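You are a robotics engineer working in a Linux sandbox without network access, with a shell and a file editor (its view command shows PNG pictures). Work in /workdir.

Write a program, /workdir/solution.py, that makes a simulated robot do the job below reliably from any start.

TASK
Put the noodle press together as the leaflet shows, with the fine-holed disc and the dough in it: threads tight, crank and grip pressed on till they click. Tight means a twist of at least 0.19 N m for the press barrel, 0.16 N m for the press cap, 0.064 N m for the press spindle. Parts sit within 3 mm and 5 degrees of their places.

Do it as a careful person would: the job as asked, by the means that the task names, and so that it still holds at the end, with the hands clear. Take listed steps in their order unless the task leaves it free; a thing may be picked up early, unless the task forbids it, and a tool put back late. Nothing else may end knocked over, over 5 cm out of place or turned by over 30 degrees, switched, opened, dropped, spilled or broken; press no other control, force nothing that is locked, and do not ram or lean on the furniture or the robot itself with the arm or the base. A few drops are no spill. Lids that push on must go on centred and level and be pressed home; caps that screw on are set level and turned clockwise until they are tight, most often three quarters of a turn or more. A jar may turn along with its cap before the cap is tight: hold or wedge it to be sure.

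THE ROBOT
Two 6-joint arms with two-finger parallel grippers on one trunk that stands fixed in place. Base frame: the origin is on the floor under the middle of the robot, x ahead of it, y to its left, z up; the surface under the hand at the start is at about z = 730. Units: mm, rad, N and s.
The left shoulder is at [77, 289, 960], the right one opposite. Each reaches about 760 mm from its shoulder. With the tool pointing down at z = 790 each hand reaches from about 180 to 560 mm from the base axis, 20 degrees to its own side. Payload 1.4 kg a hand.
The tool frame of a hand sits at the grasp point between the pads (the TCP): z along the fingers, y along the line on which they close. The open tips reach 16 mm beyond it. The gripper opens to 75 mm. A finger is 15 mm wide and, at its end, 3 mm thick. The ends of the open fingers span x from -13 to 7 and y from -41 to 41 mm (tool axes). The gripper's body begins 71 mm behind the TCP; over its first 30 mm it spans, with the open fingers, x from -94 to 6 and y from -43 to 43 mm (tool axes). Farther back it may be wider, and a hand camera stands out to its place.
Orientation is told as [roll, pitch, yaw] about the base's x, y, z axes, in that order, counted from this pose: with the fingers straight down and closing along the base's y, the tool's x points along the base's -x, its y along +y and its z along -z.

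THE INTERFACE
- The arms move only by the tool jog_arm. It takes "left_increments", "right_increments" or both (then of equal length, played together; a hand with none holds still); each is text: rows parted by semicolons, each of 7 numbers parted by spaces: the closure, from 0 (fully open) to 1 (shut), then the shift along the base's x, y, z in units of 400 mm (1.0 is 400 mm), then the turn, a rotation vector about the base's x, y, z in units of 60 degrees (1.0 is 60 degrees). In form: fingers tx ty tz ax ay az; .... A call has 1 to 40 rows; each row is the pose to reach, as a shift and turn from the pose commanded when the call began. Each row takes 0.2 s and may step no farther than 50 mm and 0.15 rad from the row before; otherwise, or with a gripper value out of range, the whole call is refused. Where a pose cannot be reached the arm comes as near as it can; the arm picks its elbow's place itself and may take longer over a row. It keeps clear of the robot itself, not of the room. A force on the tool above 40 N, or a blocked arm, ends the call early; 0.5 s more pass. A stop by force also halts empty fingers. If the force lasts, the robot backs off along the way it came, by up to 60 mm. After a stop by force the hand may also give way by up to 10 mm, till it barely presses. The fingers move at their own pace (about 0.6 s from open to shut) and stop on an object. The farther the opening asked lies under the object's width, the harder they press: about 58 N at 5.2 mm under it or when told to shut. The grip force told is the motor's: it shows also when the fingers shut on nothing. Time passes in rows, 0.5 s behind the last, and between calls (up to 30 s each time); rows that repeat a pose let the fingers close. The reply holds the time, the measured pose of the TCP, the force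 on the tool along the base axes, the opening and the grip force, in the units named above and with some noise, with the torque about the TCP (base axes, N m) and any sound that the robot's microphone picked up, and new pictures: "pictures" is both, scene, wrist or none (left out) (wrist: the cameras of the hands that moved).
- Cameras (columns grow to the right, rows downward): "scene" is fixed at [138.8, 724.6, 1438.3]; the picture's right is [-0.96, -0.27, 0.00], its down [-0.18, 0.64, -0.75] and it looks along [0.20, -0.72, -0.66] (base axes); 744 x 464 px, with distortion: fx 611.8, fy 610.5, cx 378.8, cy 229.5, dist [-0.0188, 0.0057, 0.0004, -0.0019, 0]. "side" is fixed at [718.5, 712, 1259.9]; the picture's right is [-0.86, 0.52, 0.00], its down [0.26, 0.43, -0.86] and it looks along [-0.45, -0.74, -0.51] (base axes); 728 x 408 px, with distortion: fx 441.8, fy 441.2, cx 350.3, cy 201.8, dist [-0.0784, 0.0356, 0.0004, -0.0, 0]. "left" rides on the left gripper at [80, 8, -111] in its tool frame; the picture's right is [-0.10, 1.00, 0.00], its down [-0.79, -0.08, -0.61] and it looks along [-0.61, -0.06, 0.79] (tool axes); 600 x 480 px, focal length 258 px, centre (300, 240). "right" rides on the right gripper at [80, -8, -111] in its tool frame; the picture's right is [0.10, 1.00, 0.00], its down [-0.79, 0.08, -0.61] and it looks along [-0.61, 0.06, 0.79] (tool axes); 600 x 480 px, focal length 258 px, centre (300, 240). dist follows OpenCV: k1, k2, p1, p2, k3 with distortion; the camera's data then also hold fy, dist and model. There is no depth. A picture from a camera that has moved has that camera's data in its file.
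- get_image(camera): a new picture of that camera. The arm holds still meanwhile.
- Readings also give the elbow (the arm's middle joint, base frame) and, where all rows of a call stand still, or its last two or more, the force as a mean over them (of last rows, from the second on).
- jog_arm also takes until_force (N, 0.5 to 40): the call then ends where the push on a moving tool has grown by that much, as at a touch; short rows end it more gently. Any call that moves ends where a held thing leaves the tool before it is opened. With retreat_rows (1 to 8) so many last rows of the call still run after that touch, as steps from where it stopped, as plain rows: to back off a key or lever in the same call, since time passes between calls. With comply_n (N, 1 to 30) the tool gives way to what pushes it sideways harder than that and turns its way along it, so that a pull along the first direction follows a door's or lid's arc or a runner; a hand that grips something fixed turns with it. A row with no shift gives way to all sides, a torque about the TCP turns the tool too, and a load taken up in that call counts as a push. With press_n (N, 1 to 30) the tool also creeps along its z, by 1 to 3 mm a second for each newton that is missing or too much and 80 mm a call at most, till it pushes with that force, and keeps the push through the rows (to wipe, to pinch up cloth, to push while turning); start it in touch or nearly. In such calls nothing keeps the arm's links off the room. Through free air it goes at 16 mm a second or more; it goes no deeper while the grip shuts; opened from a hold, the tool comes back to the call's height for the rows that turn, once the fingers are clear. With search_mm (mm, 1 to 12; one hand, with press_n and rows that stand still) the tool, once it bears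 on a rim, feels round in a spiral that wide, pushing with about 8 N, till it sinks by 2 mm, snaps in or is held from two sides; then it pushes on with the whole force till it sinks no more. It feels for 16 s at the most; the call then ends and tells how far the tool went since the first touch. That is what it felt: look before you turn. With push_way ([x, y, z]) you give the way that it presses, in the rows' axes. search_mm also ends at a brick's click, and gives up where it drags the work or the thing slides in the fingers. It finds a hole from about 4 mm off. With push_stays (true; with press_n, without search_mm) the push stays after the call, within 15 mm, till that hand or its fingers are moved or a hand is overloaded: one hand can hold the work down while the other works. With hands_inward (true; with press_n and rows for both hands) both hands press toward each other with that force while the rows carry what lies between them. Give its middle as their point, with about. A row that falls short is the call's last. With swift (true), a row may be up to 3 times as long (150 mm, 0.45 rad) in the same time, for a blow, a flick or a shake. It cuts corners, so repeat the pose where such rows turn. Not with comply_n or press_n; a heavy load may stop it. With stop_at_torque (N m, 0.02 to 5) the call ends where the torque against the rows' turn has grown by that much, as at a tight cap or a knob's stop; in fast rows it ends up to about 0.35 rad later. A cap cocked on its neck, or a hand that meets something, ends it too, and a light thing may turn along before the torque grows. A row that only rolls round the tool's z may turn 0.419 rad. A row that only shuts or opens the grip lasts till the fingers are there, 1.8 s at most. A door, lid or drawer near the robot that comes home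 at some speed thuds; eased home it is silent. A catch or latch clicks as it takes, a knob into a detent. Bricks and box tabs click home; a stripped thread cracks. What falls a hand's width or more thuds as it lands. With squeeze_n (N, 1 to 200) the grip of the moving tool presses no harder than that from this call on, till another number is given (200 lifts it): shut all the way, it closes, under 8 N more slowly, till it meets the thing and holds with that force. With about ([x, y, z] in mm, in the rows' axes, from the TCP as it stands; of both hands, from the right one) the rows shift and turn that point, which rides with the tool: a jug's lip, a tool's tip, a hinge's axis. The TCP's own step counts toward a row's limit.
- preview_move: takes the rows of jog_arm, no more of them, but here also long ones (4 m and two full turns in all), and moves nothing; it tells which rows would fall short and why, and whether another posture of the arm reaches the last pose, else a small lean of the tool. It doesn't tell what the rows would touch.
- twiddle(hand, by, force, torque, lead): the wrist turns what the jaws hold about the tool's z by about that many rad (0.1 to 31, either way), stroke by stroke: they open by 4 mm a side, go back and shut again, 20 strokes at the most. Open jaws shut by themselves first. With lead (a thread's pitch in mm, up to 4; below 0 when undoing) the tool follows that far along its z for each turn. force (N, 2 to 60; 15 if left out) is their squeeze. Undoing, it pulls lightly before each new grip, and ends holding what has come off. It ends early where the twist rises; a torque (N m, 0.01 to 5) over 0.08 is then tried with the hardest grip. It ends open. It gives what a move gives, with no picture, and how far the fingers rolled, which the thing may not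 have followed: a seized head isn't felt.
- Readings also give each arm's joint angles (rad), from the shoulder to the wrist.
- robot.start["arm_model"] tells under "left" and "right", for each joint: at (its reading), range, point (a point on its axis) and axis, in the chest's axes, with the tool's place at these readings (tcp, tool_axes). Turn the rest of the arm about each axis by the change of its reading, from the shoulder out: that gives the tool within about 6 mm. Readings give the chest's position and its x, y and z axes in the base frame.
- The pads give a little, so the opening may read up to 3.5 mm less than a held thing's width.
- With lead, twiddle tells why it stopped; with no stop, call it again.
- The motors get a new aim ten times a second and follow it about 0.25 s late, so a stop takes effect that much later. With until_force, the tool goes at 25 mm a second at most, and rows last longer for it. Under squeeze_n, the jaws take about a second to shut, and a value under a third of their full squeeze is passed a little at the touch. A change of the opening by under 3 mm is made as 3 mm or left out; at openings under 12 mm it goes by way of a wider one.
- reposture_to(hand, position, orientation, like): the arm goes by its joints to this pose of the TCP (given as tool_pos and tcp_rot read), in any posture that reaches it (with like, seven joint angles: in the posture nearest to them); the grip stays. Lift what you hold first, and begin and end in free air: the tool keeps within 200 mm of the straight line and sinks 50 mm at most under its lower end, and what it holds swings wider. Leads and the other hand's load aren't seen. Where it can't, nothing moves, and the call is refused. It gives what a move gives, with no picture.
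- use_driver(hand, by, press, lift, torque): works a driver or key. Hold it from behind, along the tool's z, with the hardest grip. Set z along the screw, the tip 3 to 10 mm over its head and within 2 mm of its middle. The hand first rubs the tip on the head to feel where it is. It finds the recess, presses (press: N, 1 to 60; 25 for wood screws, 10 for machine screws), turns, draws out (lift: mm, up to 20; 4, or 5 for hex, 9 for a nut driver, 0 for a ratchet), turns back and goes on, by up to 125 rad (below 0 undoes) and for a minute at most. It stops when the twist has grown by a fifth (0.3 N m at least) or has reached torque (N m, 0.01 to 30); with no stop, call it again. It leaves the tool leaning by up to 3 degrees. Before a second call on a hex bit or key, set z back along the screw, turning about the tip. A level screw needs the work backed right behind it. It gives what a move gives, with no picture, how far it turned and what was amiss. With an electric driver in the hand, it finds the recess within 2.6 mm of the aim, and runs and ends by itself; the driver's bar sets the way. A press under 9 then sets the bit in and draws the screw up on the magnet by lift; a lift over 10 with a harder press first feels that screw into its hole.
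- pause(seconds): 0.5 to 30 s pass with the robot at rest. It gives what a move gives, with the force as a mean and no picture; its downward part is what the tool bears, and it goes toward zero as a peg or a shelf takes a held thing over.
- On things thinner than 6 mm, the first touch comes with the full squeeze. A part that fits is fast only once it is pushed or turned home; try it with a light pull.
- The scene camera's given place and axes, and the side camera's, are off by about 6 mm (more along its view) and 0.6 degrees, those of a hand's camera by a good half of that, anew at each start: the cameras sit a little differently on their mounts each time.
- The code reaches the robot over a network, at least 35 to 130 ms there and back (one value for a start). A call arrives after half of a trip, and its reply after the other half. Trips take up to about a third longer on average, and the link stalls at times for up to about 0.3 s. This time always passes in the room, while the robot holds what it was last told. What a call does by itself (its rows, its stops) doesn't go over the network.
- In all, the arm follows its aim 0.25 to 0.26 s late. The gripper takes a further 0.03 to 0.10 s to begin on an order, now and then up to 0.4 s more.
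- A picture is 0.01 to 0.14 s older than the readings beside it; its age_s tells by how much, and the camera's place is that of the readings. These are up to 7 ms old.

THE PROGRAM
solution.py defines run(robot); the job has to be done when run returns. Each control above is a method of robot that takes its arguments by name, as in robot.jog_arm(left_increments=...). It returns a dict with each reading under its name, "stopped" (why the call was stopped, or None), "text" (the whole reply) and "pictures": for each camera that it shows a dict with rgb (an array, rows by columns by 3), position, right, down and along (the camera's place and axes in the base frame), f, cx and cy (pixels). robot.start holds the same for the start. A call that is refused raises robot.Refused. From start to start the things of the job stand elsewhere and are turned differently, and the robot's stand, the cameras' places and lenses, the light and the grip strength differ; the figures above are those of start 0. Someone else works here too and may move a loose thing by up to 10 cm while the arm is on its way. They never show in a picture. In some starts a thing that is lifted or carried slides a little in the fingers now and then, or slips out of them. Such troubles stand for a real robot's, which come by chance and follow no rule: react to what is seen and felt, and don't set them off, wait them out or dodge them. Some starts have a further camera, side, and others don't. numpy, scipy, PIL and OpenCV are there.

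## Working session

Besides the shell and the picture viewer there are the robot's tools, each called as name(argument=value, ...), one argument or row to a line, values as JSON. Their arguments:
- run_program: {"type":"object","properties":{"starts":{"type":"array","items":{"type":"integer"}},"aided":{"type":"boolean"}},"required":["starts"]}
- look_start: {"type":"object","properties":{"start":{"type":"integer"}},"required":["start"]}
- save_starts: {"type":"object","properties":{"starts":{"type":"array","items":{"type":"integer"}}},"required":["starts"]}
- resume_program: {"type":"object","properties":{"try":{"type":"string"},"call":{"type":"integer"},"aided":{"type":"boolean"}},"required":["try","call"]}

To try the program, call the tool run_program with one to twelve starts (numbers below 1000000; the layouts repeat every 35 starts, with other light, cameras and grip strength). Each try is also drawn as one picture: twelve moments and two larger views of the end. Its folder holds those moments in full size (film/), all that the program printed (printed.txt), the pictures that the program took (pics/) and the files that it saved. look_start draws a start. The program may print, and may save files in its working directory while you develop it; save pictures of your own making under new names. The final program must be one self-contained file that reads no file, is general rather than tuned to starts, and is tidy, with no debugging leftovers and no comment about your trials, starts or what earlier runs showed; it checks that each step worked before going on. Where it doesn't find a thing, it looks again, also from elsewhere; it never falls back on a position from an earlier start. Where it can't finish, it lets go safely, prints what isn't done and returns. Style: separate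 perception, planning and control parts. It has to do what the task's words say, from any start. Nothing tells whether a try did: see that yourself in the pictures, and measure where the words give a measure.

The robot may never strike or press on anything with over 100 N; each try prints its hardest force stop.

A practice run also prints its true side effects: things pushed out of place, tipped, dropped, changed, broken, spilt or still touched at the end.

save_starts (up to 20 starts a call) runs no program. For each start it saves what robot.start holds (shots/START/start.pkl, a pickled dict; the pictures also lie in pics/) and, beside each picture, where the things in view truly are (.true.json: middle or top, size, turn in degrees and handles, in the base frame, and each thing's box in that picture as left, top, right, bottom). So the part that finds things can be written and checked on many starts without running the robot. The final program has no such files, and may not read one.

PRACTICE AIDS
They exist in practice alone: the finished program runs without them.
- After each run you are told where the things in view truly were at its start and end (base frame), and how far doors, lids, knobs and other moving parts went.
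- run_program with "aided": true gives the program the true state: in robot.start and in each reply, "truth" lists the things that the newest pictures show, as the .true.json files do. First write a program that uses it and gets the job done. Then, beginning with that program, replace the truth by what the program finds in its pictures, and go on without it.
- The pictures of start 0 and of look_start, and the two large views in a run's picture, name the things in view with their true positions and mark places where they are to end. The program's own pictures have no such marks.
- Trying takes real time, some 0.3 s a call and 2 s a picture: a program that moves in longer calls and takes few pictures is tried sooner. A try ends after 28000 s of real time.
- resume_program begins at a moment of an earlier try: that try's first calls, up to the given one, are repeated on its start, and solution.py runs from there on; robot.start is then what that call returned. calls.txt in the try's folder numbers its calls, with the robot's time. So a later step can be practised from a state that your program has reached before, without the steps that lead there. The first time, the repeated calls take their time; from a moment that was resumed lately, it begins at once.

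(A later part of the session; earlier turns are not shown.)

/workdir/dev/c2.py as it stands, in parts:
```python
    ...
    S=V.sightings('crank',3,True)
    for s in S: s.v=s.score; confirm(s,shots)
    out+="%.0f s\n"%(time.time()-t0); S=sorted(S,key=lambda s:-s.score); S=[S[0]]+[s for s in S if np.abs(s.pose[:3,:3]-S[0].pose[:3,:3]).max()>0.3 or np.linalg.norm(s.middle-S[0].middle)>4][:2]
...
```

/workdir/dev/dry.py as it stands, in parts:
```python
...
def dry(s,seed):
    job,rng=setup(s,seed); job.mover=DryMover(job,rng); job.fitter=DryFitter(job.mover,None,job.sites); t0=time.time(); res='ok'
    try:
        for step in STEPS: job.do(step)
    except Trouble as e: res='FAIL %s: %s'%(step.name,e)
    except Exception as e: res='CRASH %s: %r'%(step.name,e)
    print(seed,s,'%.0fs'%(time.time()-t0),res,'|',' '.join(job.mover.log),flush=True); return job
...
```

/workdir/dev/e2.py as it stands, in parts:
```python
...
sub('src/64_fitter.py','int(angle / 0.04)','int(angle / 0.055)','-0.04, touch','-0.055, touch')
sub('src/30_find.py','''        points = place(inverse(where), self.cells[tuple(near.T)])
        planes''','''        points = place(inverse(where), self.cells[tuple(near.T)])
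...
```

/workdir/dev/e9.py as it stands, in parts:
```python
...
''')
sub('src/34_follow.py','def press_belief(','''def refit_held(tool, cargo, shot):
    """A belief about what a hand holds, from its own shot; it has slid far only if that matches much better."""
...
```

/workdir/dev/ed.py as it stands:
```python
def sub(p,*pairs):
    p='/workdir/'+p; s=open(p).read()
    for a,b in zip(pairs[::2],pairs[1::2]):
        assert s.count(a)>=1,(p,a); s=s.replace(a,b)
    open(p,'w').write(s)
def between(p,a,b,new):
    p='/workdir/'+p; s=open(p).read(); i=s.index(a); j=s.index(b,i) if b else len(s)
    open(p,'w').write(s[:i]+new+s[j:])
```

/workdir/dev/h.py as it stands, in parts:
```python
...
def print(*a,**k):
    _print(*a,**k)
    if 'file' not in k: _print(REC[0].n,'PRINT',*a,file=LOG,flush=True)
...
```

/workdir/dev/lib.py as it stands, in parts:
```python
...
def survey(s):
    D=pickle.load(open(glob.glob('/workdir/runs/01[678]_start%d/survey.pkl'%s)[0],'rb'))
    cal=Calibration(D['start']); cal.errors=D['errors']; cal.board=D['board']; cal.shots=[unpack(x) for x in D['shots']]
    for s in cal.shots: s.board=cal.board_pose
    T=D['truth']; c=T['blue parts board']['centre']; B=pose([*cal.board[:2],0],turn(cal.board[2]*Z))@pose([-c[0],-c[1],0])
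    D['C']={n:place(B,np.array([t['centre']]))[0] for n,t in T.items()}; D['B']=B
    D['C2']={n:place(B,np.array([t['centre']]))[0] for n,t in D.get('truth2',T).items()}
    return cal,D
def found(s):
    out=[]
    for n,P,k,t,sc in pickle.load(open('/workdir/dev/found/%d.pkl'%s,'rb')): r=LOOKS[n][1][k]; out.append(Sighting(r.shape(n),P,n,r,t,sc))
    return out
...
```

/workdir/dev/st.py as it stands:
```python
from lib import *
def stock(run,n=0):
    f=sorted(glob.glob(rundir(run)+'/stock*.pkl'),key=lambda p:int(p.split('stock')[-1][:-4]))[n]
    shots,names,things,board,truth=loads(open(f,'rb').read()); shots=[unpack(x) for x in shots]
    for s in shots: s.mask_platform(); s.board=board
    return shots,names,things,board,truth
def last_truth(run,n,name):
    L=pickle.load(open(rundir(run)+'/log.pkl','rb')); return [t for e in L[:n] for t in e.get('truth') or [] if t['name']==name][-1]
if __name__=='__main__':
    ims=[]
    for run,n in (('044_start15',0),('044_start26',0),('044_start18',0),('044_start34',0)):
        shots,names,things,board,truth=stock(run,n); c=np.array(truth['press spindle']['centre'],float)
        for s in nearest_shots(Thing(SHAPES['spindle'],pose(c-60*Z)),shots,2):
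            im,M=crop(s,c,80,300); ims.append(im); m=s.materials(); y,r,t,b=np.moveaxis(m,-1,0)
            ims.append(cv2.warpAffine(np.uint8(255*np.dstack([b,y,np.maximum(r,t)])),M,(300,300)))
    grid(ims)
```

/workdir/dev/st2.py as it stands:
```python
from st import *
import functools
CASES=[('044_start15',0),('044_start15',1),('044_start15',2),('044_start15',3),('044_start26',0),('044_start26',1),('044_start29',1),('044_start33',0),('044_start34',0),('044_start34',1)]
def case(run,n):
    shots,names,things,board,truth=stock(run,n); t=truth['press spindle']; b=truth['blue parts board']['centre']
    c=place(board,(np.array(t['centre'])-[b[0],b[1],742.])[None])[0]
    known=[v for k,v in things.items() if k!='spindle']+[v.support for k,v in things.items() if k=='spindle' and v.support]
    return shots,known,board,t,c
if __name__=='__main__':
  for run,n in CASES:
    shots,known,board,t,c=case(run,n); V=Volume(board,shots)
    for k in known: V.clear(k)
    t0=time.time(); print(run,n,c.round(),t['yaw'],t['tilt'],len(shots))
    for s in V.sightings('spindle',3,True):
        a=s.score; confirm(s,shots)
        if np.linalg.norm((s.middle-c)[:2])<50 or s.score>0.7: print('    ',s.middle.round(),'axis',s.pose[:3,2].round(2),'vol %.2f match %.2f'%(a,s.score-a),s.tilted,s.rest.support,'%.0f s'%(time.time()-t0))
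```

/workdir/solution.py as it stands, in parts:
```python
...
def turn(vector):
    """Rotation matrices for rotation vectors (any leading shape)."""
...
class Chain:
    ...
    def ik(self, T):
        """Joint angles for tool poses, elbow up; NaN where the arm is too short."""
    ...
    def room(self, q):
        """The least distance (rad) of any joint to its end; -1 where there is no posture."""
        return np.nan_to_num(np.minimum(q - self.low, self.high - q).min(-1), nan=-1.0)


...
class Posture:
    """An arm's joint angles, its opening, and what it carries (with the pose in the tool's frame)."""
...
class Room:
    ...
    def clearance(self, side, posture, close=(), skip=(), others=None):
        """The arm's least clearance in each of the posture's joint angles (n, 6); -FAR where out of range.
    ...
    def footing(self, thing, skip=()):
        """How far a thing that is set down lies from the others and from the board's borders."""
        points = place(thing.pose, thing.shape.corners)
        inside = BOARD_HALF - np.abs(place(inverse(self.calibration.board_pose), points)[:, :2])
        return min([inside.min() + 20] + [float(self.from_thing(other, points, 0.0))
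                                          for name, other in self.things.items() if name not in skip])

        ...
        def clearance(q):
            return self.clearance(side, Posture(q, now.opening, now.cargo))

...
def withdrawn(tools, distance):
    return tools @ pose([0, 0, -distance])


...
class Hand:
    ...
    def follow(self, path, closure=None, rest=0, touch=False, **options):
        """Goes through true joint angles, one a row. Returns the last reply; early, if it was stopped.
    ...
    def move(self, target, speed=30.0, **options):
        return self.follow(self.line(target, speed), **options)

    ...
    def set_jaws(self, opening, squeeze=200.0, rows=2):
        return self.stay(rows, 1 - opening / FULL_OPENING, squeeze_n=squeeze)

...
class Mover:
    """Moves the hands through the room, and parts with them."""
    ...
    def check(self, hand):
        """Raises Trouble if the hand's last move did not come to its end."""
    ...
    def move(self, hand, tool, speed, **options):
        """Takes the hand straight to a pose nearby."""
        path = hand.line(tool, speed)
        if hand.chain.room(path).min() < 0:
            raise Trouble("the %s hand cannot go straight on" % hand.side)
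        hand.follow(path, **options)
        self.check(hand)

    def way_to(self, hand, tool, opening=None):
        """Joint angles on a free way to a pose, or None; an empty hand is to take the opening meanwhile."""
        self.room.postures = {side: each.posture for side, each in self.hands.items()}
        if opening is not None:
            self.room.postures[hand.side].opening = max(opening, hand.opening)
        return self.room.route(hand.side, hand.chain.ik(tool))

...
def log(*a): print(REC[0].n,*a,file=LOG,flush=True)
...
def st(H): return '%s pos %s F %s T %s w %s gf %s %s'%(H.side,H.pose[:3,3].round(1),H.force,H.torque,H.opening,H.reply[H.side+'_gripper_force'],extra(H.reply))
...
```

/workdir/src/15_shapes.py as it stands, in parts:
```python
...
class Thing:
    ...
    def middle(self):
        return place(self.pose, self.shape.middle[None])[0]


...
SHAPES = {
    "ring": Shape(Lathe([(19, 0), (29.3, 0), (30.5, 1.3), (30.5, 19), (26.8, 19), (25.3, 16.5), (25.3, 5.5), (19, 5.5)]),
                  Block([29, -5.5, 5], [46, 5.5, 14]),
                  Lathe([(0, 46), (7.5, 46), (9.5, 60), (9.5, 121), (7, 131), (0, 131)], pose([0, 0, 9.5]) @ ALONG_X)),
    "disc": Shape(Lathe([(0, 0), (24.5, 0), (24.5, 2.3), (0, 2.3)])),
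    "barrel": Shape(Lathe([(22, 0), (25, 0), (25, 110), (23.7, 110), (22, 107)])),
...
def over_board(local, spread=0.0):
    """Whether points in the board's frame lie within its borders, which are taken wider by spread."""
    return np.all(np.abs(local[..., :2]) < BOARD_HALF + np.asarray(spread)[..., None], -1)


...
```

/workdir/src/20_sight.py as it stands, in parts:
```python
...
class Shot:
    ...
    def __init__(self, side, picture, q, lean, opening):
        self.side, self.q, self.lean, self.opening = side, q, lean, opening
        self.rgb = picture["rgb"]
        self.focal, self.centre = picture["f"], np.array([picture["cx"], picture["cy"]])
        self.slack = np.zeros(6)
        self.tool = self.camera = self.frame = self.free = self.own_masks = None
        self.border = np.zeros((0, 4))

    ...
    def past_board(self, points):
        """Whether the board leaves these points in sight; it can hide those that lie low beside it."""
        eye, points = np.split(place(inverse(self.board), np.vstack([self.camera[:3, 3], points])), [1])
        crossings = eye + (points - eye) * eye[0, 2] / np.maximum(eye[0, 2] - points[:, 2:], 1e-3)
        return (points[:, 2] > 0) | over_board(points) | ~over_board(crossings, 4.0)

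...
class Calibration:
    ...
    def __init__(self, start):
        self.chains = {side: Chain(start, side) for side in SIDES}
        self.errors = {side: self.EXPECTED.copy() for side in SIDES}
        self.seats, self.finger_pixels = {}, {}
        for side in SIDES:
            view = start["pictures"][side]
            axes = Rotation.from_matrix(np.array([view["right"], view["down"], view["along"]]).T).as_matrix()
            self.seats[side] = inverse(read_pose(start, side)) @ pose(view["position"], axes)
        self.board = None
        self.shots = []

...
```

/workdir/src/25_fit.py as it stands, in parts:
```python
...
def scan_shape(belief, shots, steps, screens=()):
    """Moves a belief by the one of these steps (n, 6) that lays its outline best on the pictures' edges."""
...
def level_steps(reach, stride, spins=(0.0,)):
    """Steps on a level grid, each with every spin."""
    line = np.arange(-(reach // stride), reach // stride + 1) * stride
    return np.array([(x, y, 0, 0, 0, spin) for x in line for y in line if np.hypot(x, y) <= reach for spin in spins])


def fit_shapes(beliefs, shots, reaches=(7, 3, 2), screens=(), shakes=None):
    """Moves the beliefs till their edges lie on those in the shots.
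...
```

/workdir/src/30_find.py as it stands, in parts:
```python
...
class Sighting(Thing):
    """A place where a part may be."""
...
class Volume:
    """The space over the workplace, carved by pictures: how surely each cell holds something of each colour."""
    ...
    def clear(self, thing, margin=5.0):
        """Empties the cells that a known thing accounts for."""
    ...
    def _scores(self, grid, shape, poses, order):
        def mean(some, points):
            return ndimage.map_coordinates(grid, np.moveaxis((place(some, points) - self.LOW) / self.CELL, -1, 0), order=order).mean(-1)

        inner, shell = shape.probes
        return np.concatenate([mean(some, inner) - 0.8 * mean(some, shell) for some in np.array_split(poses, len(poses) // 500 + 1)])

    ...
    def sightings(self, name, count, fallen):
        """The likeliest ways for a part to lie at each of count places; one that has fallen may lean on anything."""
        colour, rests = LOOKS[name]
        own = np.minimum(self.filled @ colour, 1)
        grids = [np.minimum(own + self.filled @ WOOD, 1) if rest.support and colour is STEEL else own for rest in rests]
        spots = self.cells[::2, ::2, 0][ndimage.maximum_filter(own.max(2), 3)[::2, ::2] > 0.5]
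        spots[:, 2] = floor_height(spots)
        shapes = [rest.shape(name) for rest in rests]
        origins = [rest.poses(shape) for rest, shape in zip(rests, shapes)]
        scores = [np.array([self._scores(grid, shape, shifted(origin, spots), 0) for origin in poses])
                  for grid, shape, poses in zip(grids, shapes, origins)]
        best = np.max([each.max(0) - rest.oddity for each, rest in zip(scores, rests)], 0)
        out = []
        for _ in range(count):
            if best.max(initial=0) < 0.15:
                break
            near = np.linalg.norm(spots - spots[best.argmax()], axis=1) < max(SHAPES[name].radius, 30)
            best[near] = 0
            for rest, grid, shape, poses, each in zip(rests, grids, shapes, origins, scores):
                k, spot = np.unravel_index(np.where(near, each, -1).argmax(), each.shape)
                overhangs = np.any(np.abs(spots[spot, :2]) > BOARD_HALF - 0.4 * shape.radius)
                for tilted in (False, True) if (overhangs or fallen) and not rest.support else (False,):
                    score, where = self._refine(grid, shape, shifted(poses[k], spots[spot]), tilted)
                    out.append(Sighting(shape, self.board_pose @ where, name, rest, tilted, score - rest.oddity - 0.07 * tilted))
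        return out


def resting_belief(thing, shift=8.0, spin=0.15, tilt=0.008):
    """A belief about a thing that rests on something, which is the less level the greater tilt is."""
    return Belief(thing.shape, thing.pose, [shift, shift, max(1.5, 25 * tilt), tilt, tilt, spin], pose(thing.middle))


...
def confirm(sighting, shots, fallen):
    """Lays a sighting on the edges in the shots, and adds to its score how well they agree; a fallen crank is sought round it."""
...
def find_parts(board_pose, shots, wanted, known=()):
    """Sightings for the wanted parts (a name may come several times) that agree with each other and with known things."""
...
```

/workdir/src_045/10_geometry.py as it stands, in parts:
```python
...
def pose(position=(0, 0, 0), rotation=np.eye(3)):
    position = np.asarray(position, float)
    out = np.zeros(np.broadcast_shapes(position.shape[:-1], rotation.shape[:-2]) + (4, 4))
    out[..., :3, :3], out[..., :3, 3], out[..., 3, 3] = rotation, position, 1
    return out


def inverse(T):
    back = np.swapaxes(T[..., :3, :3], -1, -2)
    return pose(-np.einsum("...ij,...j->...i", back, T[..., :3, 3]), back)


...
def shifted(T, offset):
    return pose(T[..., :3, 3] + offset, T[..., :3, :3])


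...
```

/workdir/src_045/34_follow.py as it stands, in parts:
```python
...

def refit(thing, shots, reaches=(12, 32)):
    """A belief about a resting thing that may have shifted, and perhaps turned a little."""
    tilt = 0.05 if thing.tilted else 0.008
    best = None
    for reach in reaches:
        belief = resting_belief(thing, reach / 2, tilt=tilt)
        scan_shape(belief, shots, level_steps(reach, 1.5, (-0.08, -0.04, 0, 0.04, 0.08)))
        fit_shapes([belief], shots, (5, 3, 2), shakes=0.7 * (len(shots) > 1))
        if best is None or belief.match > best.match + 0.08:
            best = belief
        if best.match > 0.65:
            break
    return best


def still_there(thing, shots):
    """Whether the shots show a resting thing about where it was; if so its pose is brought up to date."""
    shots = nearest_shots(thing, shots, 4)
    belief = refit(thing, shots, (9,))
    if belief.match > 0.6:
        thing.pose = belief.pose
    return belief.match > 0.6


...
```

View /workdir/dev/v/a.jpg

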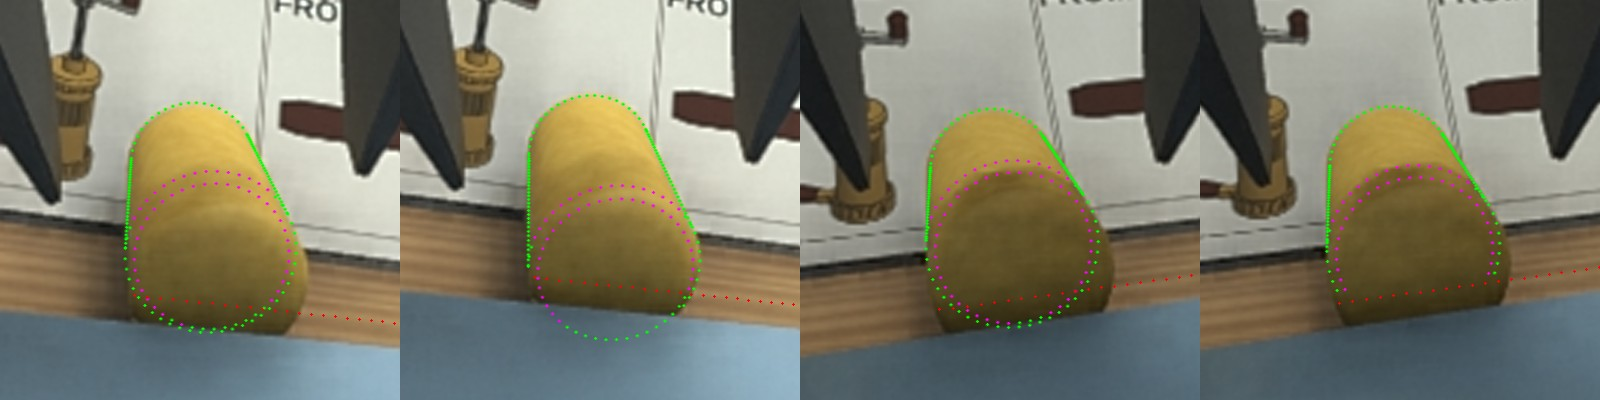

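```bash
cd /workdir/dev; grep -n "self.board\b" ../src/20_sight.py; cat > e.py <<'E'
from ed import *
sub('src/20_sight.py','''        self.board = None
        self.shots''','''        self.board = np.zeros(3)
        self.shots''','''self.tool = self.camera = self.frame''','''self.tool = self.camera = self.board = self.frame''',
'''(points[:, 2] > 0) | over_board(points) | ~over''','''(points[:, 2] > -2) | over_board(points, -15.0) | ~over''')
between('src/34_follow.py','def refit(thing','def still_there(','''def refit(thing, shots, reaches=(12, 32)):
    """A belief about a resting thing that may have shifted, and perhaps turned a little; a tilted one may be higher or lower."""
    tilt, rises = (0.05, (0, -4, 4)) if thing.tilted else (0.008, (0,))
    best = None
    for reach in reaches:
        beliefs = [resting_belief(Thing(thing.shape, shifted(thing.pose, rise * Z)), reach / 2, tilt=tilt) for rise in rises]
        for belief in beliefs:
            scan_shape(belief, shots, level_steps(reach, 1.5, (-0.08, -0.04, 0, 0.04, 0.08)))
            fit_shapes([belief], shots, (5, 3, 2), shakes=0.7 * (len(shots) > 1))
        belief = max(beliefs, key=lambda belief: belief.match + 0.04 * (belief is beliefs[0]))
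        if best is None or belief.match > best.match + 0.08:
            best = belief
        if best.match > 0.65:
            break
    return best


''')
E
python3 e.py; ls found | head -3; grep -l "find_parts" *.py; cat > c7.py <<'E'
from lib import *
N={'ring':'press ring','barrel':'press barrel','dough':'dough roll','piston':'press piston','cap':'press cap','spindle':'press spindle','crank':'press crank','grip':'wooden crank grip'}
for s in range(int(sys.argv[1]),35,2):
    cal,D=survey(s); t0=time.time()
    F=find_parts(cal.board_pose,cal.shots,['ring','disc','disc','disc']+[n for n in N if n!='ring']); O=found(s); out=''
    for o in O:
        c=[f for f in F if f.name==o.name]
        if not c: out+=' MISSING '+o.name; continue
        f=min(c,key=lambda f:np.linalg.norm(f.middle-o.middle)); d=np.linalg.norm(f.middle-o.middle); a=np.degrees(np.arccos(min(1,abs(f.pose[:3,2]@o.pose[:3,2]))))
        if o.name in('spindle','crank'): out+=' %s %.2f/%.2f %s'%(o.name[:2],f.score,o.score,f.rest.support)
        if d>2.5 or a>3 or f.score<o.score-0.12 or o.name=='crank' and f.pose[:3,0]@o.pose[:3,0]<0.99:
            out+=' [%s d%.0f a%.0f %.2f/%.2f err %.0f/%.0f]'%(o.name,d,a,f.score,o.score,*[np.linalg.norm(x.middle-D['C'][N[o.name]]) if o.name in N else 0 for x in (f,o)])
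    print(s,'%.0fs'%(time.time()-t0),out,flush=True)
E
export OMP_NUM_THREADS=1; timeout 560 python3 c7.py 0 > /tmp/a0 2>&1 & timeout 560 python3 c7.py 1 > /tmp/a1 2>&1; wait; cat /tmp/a0 /tmp/a1
```

```text
88:        eye, points = np.split(place(inverse(self.board), np.vstack([self.camera[:3, 3], points])), [1])
196:        self.board = None
201:        return pose([self.board[0], self.board[1], BOARD_TOP], turn(self.board[2] * Z))
279:        self.board = np.r_[axes @ middle, yaw]
296:        apart = self._border_misfit(shot, shot.camera, self.board)
300:        misfit = self._border_misfit(shot, shot.camera, self.board, which)[used]
304:        moved = [self._border_misfit(shot, camera, self.board, which) for camera in cameras]
305:        moved += [self._border_misfit(shot, shot.camera, self.board + step, which) for step in tiny * np.eye(3)]
344:            self.board += step[48:]
0.pkl
1.pkl
10.pkl
d4.py
d5.py
mem.py
sol_033.py
0 20s  sp 1.67/1.70 block cr 1.53/1.35 bar
2 19s  sp 1.51/1.60 block cr 1.32/1.33 bar
4 18s  sp 1.57/1.56 block cr 1.49/1.26 bar
6 18s  sp 1.56/1.57 block cr 1.47/1.32 bar
8 19s  sp 1.51/1.57 block cr 1.50/1.31 bar
10 20s  sp 1.52/1.51 block cr 1.44/1.19 bar
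12 19s  sp 1.33/1.52 block [spindle d1 a0 1.33/1.52 err 2/3] cr 1.45/1.30 bar
14 19s  sp 1.58/1.57 block cr 1.49/1.14 bar
16 17s  sp 1.50/1.38 block cr 1.39/1.30 bar
18 19s  sp 1.61/1.59 block cr 1.56/1.36 bar
20 18s  sp 1.24/1.45 block [spindle d1 a0 1.24/1.45 err 2/3] cr 1.34/1.11 bar
22 18s  sp 1.49/1.45 block cr 1.43/1.38 bar
24 19s  sp 1.60/1.61 block cr 1.46/1.16 bar
26 18s  sp 1.64/1.66 block cr 1.53/1.26 bar
28 20s  sp 1.33/1.44 block cr 1.37/1.32 bar
30 21s  sp 1.65/1.66 block cr 1.52/1.33 bar
32 19s  sp 1.63/1.65 block cr 1.47/1.33 bar
34 17s  sp 1.58/1.62 block cr 1.44/1.34 bar
1 18s  sp 1.62/1.64 block cr 1.53/1.21 bar
3 20s  sp 1.57/1.57 block cr 1.49/1.24 bar
5 20s  sp 1.55/1.55 block cr 1.39/1.27 bar
7 19s  cr 1.33/1.21 bar sp 1.35/1.13 block
9 21s  sp 1.54/1.55 block cr 1.45/1.39 bar
11 19s  sp 1.59/1.59 block cr 1.49/1.25 bar
13 19s  sp 1.49/1.46 block cr 1.39/1.43 bar
15 17s  sp 1.58/1.57 block cr 1.42/1.35 bar
17 18s  sp 1.63/1.64 block cr 1.43/1.28 bar
19 15s  sp 1.57/1.59 block cr 1.47/1.33 bar
21 20s  sp 1.58/1.58 block cr 1.48/1.35 bar
23 20s  sp 1.53/1.54 block cr 1.46/1.36 bar
25 19s  sp 1.61/1.59 block cr 1.53/1.35 bar
27 19s  sp 1.59/1.59 block cr 1.48/1.26 bar
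29 20s  sp 1.60/1.60 block cr 1.52/1.33 bar
31 22s  sp 1.50/1.52 block [dough d2 a3 1.56/1.48 err 1/2] cr 1.45/1.37 bar
33 21s  sp 1.57/1.61 block cr 1.51/1.33 bar
```

```bash
cd /workdir/dev; cat drop.py x_late.py go.sh; sed -i "s/confirm(s,shots)/confirm(s,shots,True)/; s/    known=.*/    known=[v for k,v in things.items() if k!='spindle' and not k.endswith('support')]/" st2.py; sed -i "s/confirm(s,shots)/confirm(s,shots,True)/" c2.py; OMP_NUM_THREADS=1 timeout 500 python3 st2.py 2>&1 | awk '/^044/{print; n=0; next} {print | "sort -k1,1 > /dev/null"; print}' | cut -c1-120 | head -70
```

```text
# deliberate drops, to practise recovery: DROPS lists names, one of which is dropped once
_travel=Mover.travel; DROPPED=[]
def _dropping(s,hand,tool,opening=None,path=None):
    rng=np.random.default_rng(int(abs(REC[0].start['left_tool_pos'][0]*1000+REC[0].start['right_tool_pos'][1]*10)))
    name=DROPS[rng.integers(len(DROPS))]
    if hand.cargo and hand.cargo.name==name and not DROPPED:
        DROPPED.append(name); path=s.way_to(hand,tool,opening); k=int(rng.uniform(0.05,1)*len(path))+1
        hand.follow(path[:k]); log('DROP',name,st(hand)); hand.set_jaws(min(hand.opening+6,75)); hand.stay(3); hand.set_jaws(0,20); s.check(hand)
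    return _travel(s,hand,tool,opening,path)
Mover.travel=_dropping
DROPS=['spindle','spindle','crank']
#!/bin/bash
# go.sh [RUNDIR:MARK ...] [script.py] : builds solution.py with the harness; a resumed try takes the state nearest in time
cd /workdir; echo "STATES=[" > /tmp/state.py; extra=""
for a in "$@"; do if [[ $a == *.py ]]; then extra="$extra $a"; else d=$(ls -d runs/${a%%:*}* | head -1); m=${a##*:}
echo "'$(cat $d/state_$m.txt)'," >> /tmp/state.py; echo $d $(grep "MARK $m " $d/log.txt | tail -1); fi; done; echo "]" >> /tmp/state.py
python3 dev/build.py dev/debug.py dev/h.py /tmp/state.py $extra; python3 -m py_compile solution.py
044_start15 0 [ 470. -307.  751.] -121.0 86 20
     [ 504. -328.  803.] axis [0. 0. 1.] vol 0.25 match 0.09 False block 2 s
     [ 469. -307.  747.] axis [ 0.84 -0.55  0.06] vol 0.79 match 0.58 False None 2 s
     [ 470. -307.  745.] axis [ 0.83 -0.55  0.08] vol 0.76 match 0.59 True None 2 s
     [ 520. -407.  800.] axis [-0.  0.  1.] vol 0.64 match 0.46 False block 3 s
     [ 519. -407.  800.] axis [-0. -0.  1.] vol 0.65 match 0.48 False block 4 s
     [ 469. -307.  747.] axis [ 0.84 -0.55  0.06] vol 0.79 match 0.58 False None 4 s
     [ 470. -307.  745.] axis [ 0.83 -0.55  0.08] vol 0.76 match 0.59 True None 4 s
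044_start15 1 [ 470. -307.  751.] -121.0 86 20
     [ 500. -328.  802.] axis [ 0. -0.  1.] vol 0.26 match 0.17 False block 2 s
     [ 469. -308.  748.] axis [ 0.84 -0.54  0.06] vol 0.84 match 0.59 False None 2 s
     [ 469. -308.  745.] axis [ 0.85 -0.53  0.05] vol 0.78 match 0.58 True None 2 s
     [ 520. -407.  800.] axis [-0. -0.  1.] vol 0.60 match 0.53 False block 3 s
     [ 506. -370.  749.] axis [-0.02  1.    0.06] vol 0.43 match 0.29 False None 3 s
     [ 521. -405.  801.] axis [-0. -0.  1.] vol 0.59 match 0.21 False block 3 s
     [ 469. -308.  748.] axis [ 0.84 -0.54  0.06] vol 0.84 match 0.59 False None 3 s
     [ 469. -308.  745.] axis [ 0.84 -0.53  0.06] vol 0.79 match 0.58 True None 3 s
044_start15 2 [ 489. -268.  751.] 62.0 86 20
     [ 526. -280.  802.] axis [ 0. -0.  1.] vol 0.26 match 0.10 False block 2 s
     [ 488. -268.  747.] axis [ 0.95 -0.32  0.06] vol 0.84 match 0.56 False None 2 s
     [ 488. -267.  745.] axis [ 0.94 -0.33  0.05] vol 0.78 match 0.57 True None 2 s
     [ 475. -265.  802.] axis [-0.   -0.01  1.  ] vol 0.04 match 0.11 False None 2 s
     [ 478. -258.  796.] axis [-0.31  0.17  0.94] vol -0.03 match 0.12 True None 2 s
     [ 520. -409.  802.] axis [ 0.01 -0.    1.  ] vol 0.62 match 0.34 False block 2 s
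     [ 526. -280.  803.] axis [ 0. -0.  1.] vol 0.26 match 0.10 False block 3 s
     [ 488. -268.  747.] axis [ 0.95 -0.32  0.06] vol 0.84 match 0.55 False None 3 s
     [ 488. -268.  745.] axis [ 0.95 -0.32  0.05] vol 0.79 match 0.58 True None 3 s
     [ 495. -271.  802.] axis [-0.  0.  1.] vol 0.04 match 0.14 False None 3 s
     [ 486. -271.  802.] axis [-0.2   0.05  0.98] vol -0.03 match 0.12 True None 3 s
044_start15 3 [ 489. -268.  751.] 62.0 86 20
     [ 528. -284.  802.] axis [0. 0. 1.] vol 0.24 match 0.10 False block 2 s
     [ 488. -268.  747.] axis [ 0.94 -0.34  0.06] vol 0.80 match 0.51 False None 2 s
     [ 489. -268.  744.] axis [ 0.93 -0.36  0.09] vol 0.76 match 0.51 True None 2 s
     [ 517. -282.  801.] axis [-0.01 -0.01  1.  ] vol 0.04 match 0.22 False None 2 s
     [ 531. -281.  801.] axis [ 0.28 -0.02  0.96] vol -0.02 match 0.20 True None 2 s
     [ 519. -410.  801.] axis [ 0. -0.  1.] vol 0.61 match 0.30 False block 2 s
     [ 526. -284.  802.] axis [-0. -0.  1.] vol 0.25 match 0.09 False block 3 s
     [ 488. -268.  747.] axis [ 0.94 -0.34  0.06] vol 0.80 match 0.51 False None 3 s
     [ 489. -268.  744.] axis [ 0.93 -0.36  0.09] vol 0.76 match 0.51 True None 3 s
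     [ 517. -282.  801.] axis [-0.01 -0.01  1.  ] vol 0.04 match 0.21 False None 4 s
     [ 522. -273.  798.] axis [-0.05  0.28  0.96] vol -0.02 match 0.23 True None 4 s
044_start26 0 [ 436. -214.  801.] -87.0 0 20
     [ 438. -213.  801.] axis [0. 0. 1.] vol 0.27 match 0.43 False block 2 s
     [ 434. -258.  750.] axis [0.08 1.   0.06] vol 0.16 match 0.23 False None 2 s
     [ 432. -257.  762.] axis [ 0.14  0.95 -0.28] vol 0.10 match 0.13 True None 2 s
     [ 438. -212.  801.] axis [ 0. -0.  1.] vol 0.61 match 0.76 False None 3 s
     [ 437. -212.  800.] axis [ 0.   -0.01  1.  ] vol 0.56 match 0.76 True None 3 s
     [ 466. -308.  799.] axis [-0.  0.  1.] vol 0.62 match 0.46 False block 3 s
     [195. -50. 739.] axis [0.31 0.95 0.06] vol 0.46 match 0.24 False None 4 s
044_start26 1 [ 436. -214.  801.] -87.0 0 20
     [ 437. -214.  800.] axis [0. 0. 1.] vol 0.23 match 0.44 False block 1 s
     [ 437. -207.  751.] axis [0.06 1.   0.06] vol 0.11 match 0.23 False None 2 s
     [ 437. -207.  756.] axis [0.07 0.99 0.13] vol 0.04 match 0.22 True None 2 s
     [ 438. -214.  800.] axis [ 0. -0.  1.] vol 0.61 match 0.80 False None 2 s
     [ 438. -213.  799.] axis [ 0. -0.  1.] vol 0.55 match 0.80 True None 2 s
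     [ 466. -307.  799.] axis [-0.01  0.    1.  ] vol 0.64 match 0.50 False block 2 s
044_start29 1 [ 424. -390.  751.] -53.0 86 20
     [ 394. -416.  802.] axis [0. 0. 1.] vol 0.27 match 0.12 False block 2 s
     [ 423. -393.  750.] axis [-0.81 -0.58  0.06] vol 0.79 match 0.57 False None 2 s
     [ 422. -393.  749.] axis [-0.8  -0.6   0.04] vol 0.73 match 0.57 True None 2 s
     [ 421. -426.  801.] axis [-0.  0.  1.] vol 0.07 match 0.24 False None 2 s
     [ 415. -421.  793.] axis [-0.11 -0.53  0.84] vol 0.15 match 0.38 True None 2 s
     [ 547. -426.  802.] axis [ 0. -0.  1.] vol 0.60 match 0.23 False block 2 s
     [ 394. -416.  802.] axis [0. 0. 1.] vol 0.27 match 0.12 False block 3 s
     [ 423. -393.  750.] axis [-0.81 -0.58  0.06] vol 0.79 match 0.57 False None 3 s
     [ 424. -392.  749.] axis [-0.81 -0.57  0.1 ] vol 0.72 match 0.60 True None 3 s
     [ 421. -425.  801.] axis [-0.  0.  1.] vol 0.07 match 0.24 False None 4 s
     [ 417. -420.  793.] axis [-0.16 -0.53  0.83] vol 0.16 match 0.40 True None 4 s
044_start33 0 [ 398. -333.  751.] -103.0 86 20
     [ 360. -323.  802.] axis [-0. -0.  1.] vol 0.30 match 0.17 False block 1 s
```

```bash
cd /workdir/dev; cat > c8.py <<'E'
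from st import *
def show(tag,V,name,shots):
    own=np.minimum(V.filled@STEEL,1); out=[]
    for s in V.sightings(name,3,False):
        if s.support:
            o=V._scores(own,SHAPES[name],(inverse(V.board_pose)@s.pose)[None],1)[0]; confirm(s,shots,False)
            if s.score>0.75: out.append('%s own %.2f tot %.2f'%(s.middle[:2].round(),o,s.score))
    print(tag,name,sorted(set(out))[:3],flush=True)
if sys.argv[1]=='0':
  for run,n,name in [('044_start15',0,'spindle'),('044_start15',1,'spindle'),('044_start26',1,'spindle'),('044_start33',0,'spindle'),('045_start709',2,'crank'),('045_start709',4,'crank'),('045_start723',0,'crank'),('045_start723',1,'crank'),('045_start723',3,'crank'),('045_start702',0,'crank')]:
    shots,names,things,board,truth=stock(run,n); V=Volume(board,shots)
    for k,v in things.items():
        if k!=name and not k.endswith('support'): V.clear(v)
    show(run,V,name,shots)
else:
  for s in (7,12,20,28,2,13):
    cal,D=survey(s); V=Volume(cal.board_pose,cal.shots)
    for name in('spindle','crank'): show(s,V,name,cal.shots)
E
export OMP_NUM_THREADS=1; timeout 560 python3 c8.py 0 > /tmp/a0 2>&1 & timeout 560 python3 c8.py 1 > /tmp/a1 2>&1; wait; cat /tmp/a0 /tmp/a1
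```

```text
044_start15 spindle ['[ 519. -407.] own -0.00 tot 1.13', '[ 519. -407.] own -0.00 tot 1.14']
044_start15 spindle ['[ 520. -407.] own -0.00 tot 1.07', '[ 520. -408.] own -0.01 tot 0.89']
044_start26 spindle ['[ 466. -307.] own 0.00 tot 1.13']
044_start33 spindle ['[ 458. -408.] own 0.00 tot 1.13']
045_start709 crank ['[ 397. -411.] own 0.55 tot 1.06', '[ 399. -408.] own 0.51 tot 0.99']
045_start709 crank ['[ 399. -412.] own 0.54 tot 1.07']
045_start723 crank ['[ 404. -360.] own 0.54 tot 1.08']
045_start723 crank ['[ 391. -366.] own 0.13 tot 0.97', '[ 482. -294.] own 0.46 tot 0.95', '[ 493. -379.] own 0.07 tot 0.77']
045_start723 crank ['[ 391. -369.] own 0.10 tot 0.95', '[ 481. -295.] own 0.44 tot 1.03']
045_start702 crank ['[ 456. -409.] own 0.64 tot 1.33', '[ 456. -410.] own 0.59 tot 1.27']
7 spindle ['[ 568. -358.] own 0.21 tot 1.34']
7 crank ['[ 457. -361.] own 0.65 tot 1.33']
12 spindle ['[ 562. -357.] own 0.21 tot 1.45']
12 crank ['[ 451. -360.] own 0.69 tot 1.44']
20 spindle ['[ 592. -270.] own 0.36 tot 1.12']
20 crank ['[ 483. -272.] own 0.63 tot 1.34', '[434. 132.] own 0.27 tot 0.87']
28 spindle ['[ 596. -387.] own 0.14 tot 1.20']
28 crank ['[ 486. -384.] own 0.63 tot 1.37']
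2 spindle ['[ 567. -405.] own 0.52 tot 1.51']
2 crank ['[ 427. -338.] own 0.30 tot 0.75', '[ 457. -408.] own 0.61 tot 1.32']
13 spindle ['[ 543. -325.] own 0.45 tot 1.49']
13 crank ['[ 432. -325.] own 0.62 tot 1.39']
```

```bash
cd /workdir/dev; cat > e.py <<'E'
from ed import *
sub('src/30_find.py','''                    out.append(Sighting(shape, self.board_pose @ where, name, rest, tilted, score - rest.oddity - 0.07 * tilted))
''','''                    vacant = fallen and rest.support and self._scores(own, SHAPES[name], where[None], 1)[0] < 0.15
                    if not vacant:
                        out.append(Sighting(shape, self.board_pose @ where, name, rest, tilted, score - rest.oddity - 0.07 * tilted))
''','''one that has fallen may lean on anything."""''','''one that has fallen may lean on anything.

        Its support may then stand there without it.
        """''')
E
python3 e.py; cat > x_flank.py <<'E'
# drops the crank on its flank once, in some starts
_travel=Mover.travel; DROPPED=[]
def _dropping(s,hand,tool,opening=None,path=None):
    if hand.cargo and hand.cargo.name=='crank' and not DROPPED:
        rng=np.random.default_rng(int(abs(REC[0].start['left_tool_pos'][0]*1000+REC[0].start['right_tool_pos'][1]*10))); DROPPED.append(1)
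        for _ in range(300*(rng.uniform()<0.7)):
            P=pose([rng.uniform(330,500),rng.uniform(-420,-200),775],turn(rng.uniform(0,6.28)*Z)@turn(rng.choice([-1.15,1.15])*X))
            T=P@inverse(hand.cargo.pose)
            if s.room.footing(Thing(SHAPES['crank'],shifted(P,-25*Z)))<20 or np.hypot(*(P-s.room.things['ring'].pose)[:2,3])<125: continue
            q=hand.chain.ik(T[None])
            if s.room.clearance(hand.side,Posture(q,30,hand.cargo))[0]<12: continue
            way=s.way_to(hand,T)
            if way is None: continue
            hand.follow(way); log('DROP crank',st(hand)); hand.set_jaws(40); hand.move(withdrawn(hand.pose,40),10); hand.set_jaws(0,20); s.check(hand)
    return _travel(s,hand,tool,opening,path)
Mover.travel=_dropping
E
cd ..
OMP_NUM_THREADS=1 python3 - <<'E'
import sys; sys.path.insert(0,'/workdir/dev')
import os; os.chdir('/workdir/dev'); os.system('timeout 280 python3 dry.py 1 27 2 > /tmp/a0 2>&1 & timeout 280 python3 dry.py 1 5 13 > /tmp/a1 2>&1; wait; cat /tmp/a0 /tmp/a1')
E
dev/go.sh dev/x_flank.py; python3 -m pyflakes solution.py 2>&1 | head
```

```text
1 27 97s ok | rinr disr bar:r130/78/0 bar:l55/78/0 bar:r35/78/0 dou:l-55/70/6 dou:r35/70/6 pis:l48/21/10 cap:r48/11/10 spir crar crar gri:l140/19/12 gri:r55/19/10
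1 2 98s ok | cap:r0/8/10 disr rinr bar:r-45/95/3 bar:r35/78/0 dou:l-70/48/5 dou:l55/70/6 pis:l48/21/10 cap:r0/8/10 spir crar gri:r100/19/10 gri:r55/19/10
1 5 65s ok | bar:r55/78/0 rinr disl bar:r35/78/0 dou:r20/70/6 pis:l40/21/10 cap:l40/11/10 spir crar gri:r-45/19/10
1 13 40s ok | rinr disl bar:r-45/78/0 bar:r35/78/0 dou:r45/70/6 pis:l40/21/10 cap:r0/8/10 spir crar gri:r55/19/10
python3.13: No module named pyflakes
```

```bash
cd /workdir; ls; wc -l src/*; tail -30 solution.py; cat dev/x_flank.py
```

```text
__pycache__
dev
pics
runs
shots
solution.py
src
src_045
start0
    16 src/00_head.py
   201 src/10_geometry.py
   221 src/15_shapes.py
   355 src/20_sight.py
   152 src/25_fit.py
   217 src/30_find.py
    48 src/32_tell.py
   136 src/34_follow.py
   215 src/40_room.py
   311 src/42_grasps.py
    55 src/44_views.py
   231 src/46_steps.py
   161 src/50_hand.py
   211 src/60_mover.py
    92 src/62_scout.py
   354 src/64_fitter.py
   121 src/70_job.py
  3097 total
            r.n,JOB[0]=min((loads(base64.b64decode(x)) for x in STATES),key=lambda x:abs(max(h.reply['t'] for h in x[1].mover.hands.values())-robot.start['t']))
            try: (globals().get('script') or Job.carry_on)(JOB[0])
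            except Trouble as e: print('Gave up',e)
        else: JOB[0]=Job(r); JOB[0].run()
    except Enough: log('ENOUGH')
    except Exception:
        import traceback; log(traceback.format_exc()); _print('CRASH',traceback.format_exc().splitlines()[-1])
    finally: r.save(); FITS.close(); log('END wall %.0f'%(time.time()-T0))


STATES=[
]


# drops the crank on its flank once, in some starts
_travel=Mover.travel; DROPPED=[]
def _dropping(s,hand,tool,opening=None,path=None):
    if hand.cargo and hand.cargo.name=='crank' and not DROPPED:
        rng=np.random.default_rng(int(abs(REC[0].start['left_tool_pos'][0]*1000+REC[0].start['right_tool_pos'][1]*10))); DROPPED.append(1)
        for _ in range(300*(rng.uniform()<0.7)):
            P=pose([rng.uniform(330,500),rng.uniform(-420,-200),775],turn(rng.uniform(0,6.28)*Z)@turn(rng.choice([-1.15,1.15])*X))
            T=P@inverse(hand.cargo.pose)
            if s.room.footing(Thing(SHAPES['crank'],shifted(P,-25*Z)))<20 or np.hypot(*(P-s.room.things['ring'].pose)[:2,3])<125: continue
            q=hand.chain.ik(T[None])
            if s.room.clearance(hand.side,Posture(q,30,hand.cargo))[0]<12: continue
            way=s.way_to(hand,T)
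            if way is None: continue
            hand.follow(way); log('DROP crank',st(hand)); hand.set_jaws(40); hand.move(withdrawn(hand.pose,40),10); hand.set_jaws(0,20); s.check(hand)
    return _travel(s,hand,tool,opening,path)
Mover.travel=_dropping
# drops the crank on its flank once, in some starts
_travel=Mover.travel; DROPPED=[]
def _dropping(s,hand,tool,opening=None,path=None):
    if hand.cargo and hand.cargo.name=='crank' and not DROPPED:
        rng=np.random.default_rng(int(abs(REC[0].start['left_tool_pos'][0]*1000+REC[0].start['right_tool_pos'][1]*10))); DROPPED.append(1)
        for _ in range(300*(rng.uniform()<0.7)):
            P=pose([rng.uniform(330,500),rng.uniform(-420,-200),775],turn(rng.uniform(0,6.28)*Z)@turn(rng.choice([-1.15,1.15])*X))
            T=P@inverse(hand.cargo.pose)
            if s.room.footing(Thing(SHAPES['crank'],shifted(P,-25*Z)))<20 or np.hypot(*(P-s.room.things['ring'].pose)[:2,3])<125: continue
            q=hand.chain.ik(T[None])
            if s.room.clearance(hand.side,Posture(q,30,hand.cargo))[0]<12: continue
            way=s.way_to(hand,T)
            if way is None: continue
            hand.follow(way); log('DROP crank',st(hand)); hand.set_jaws(40); hand.move(withdrawn(hand.pose,40),10); hand.set_jaws(0,20); s.check(hand)
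    return _travel(s,hand,tool,opening,path)
Mover.travel=_dropping
```

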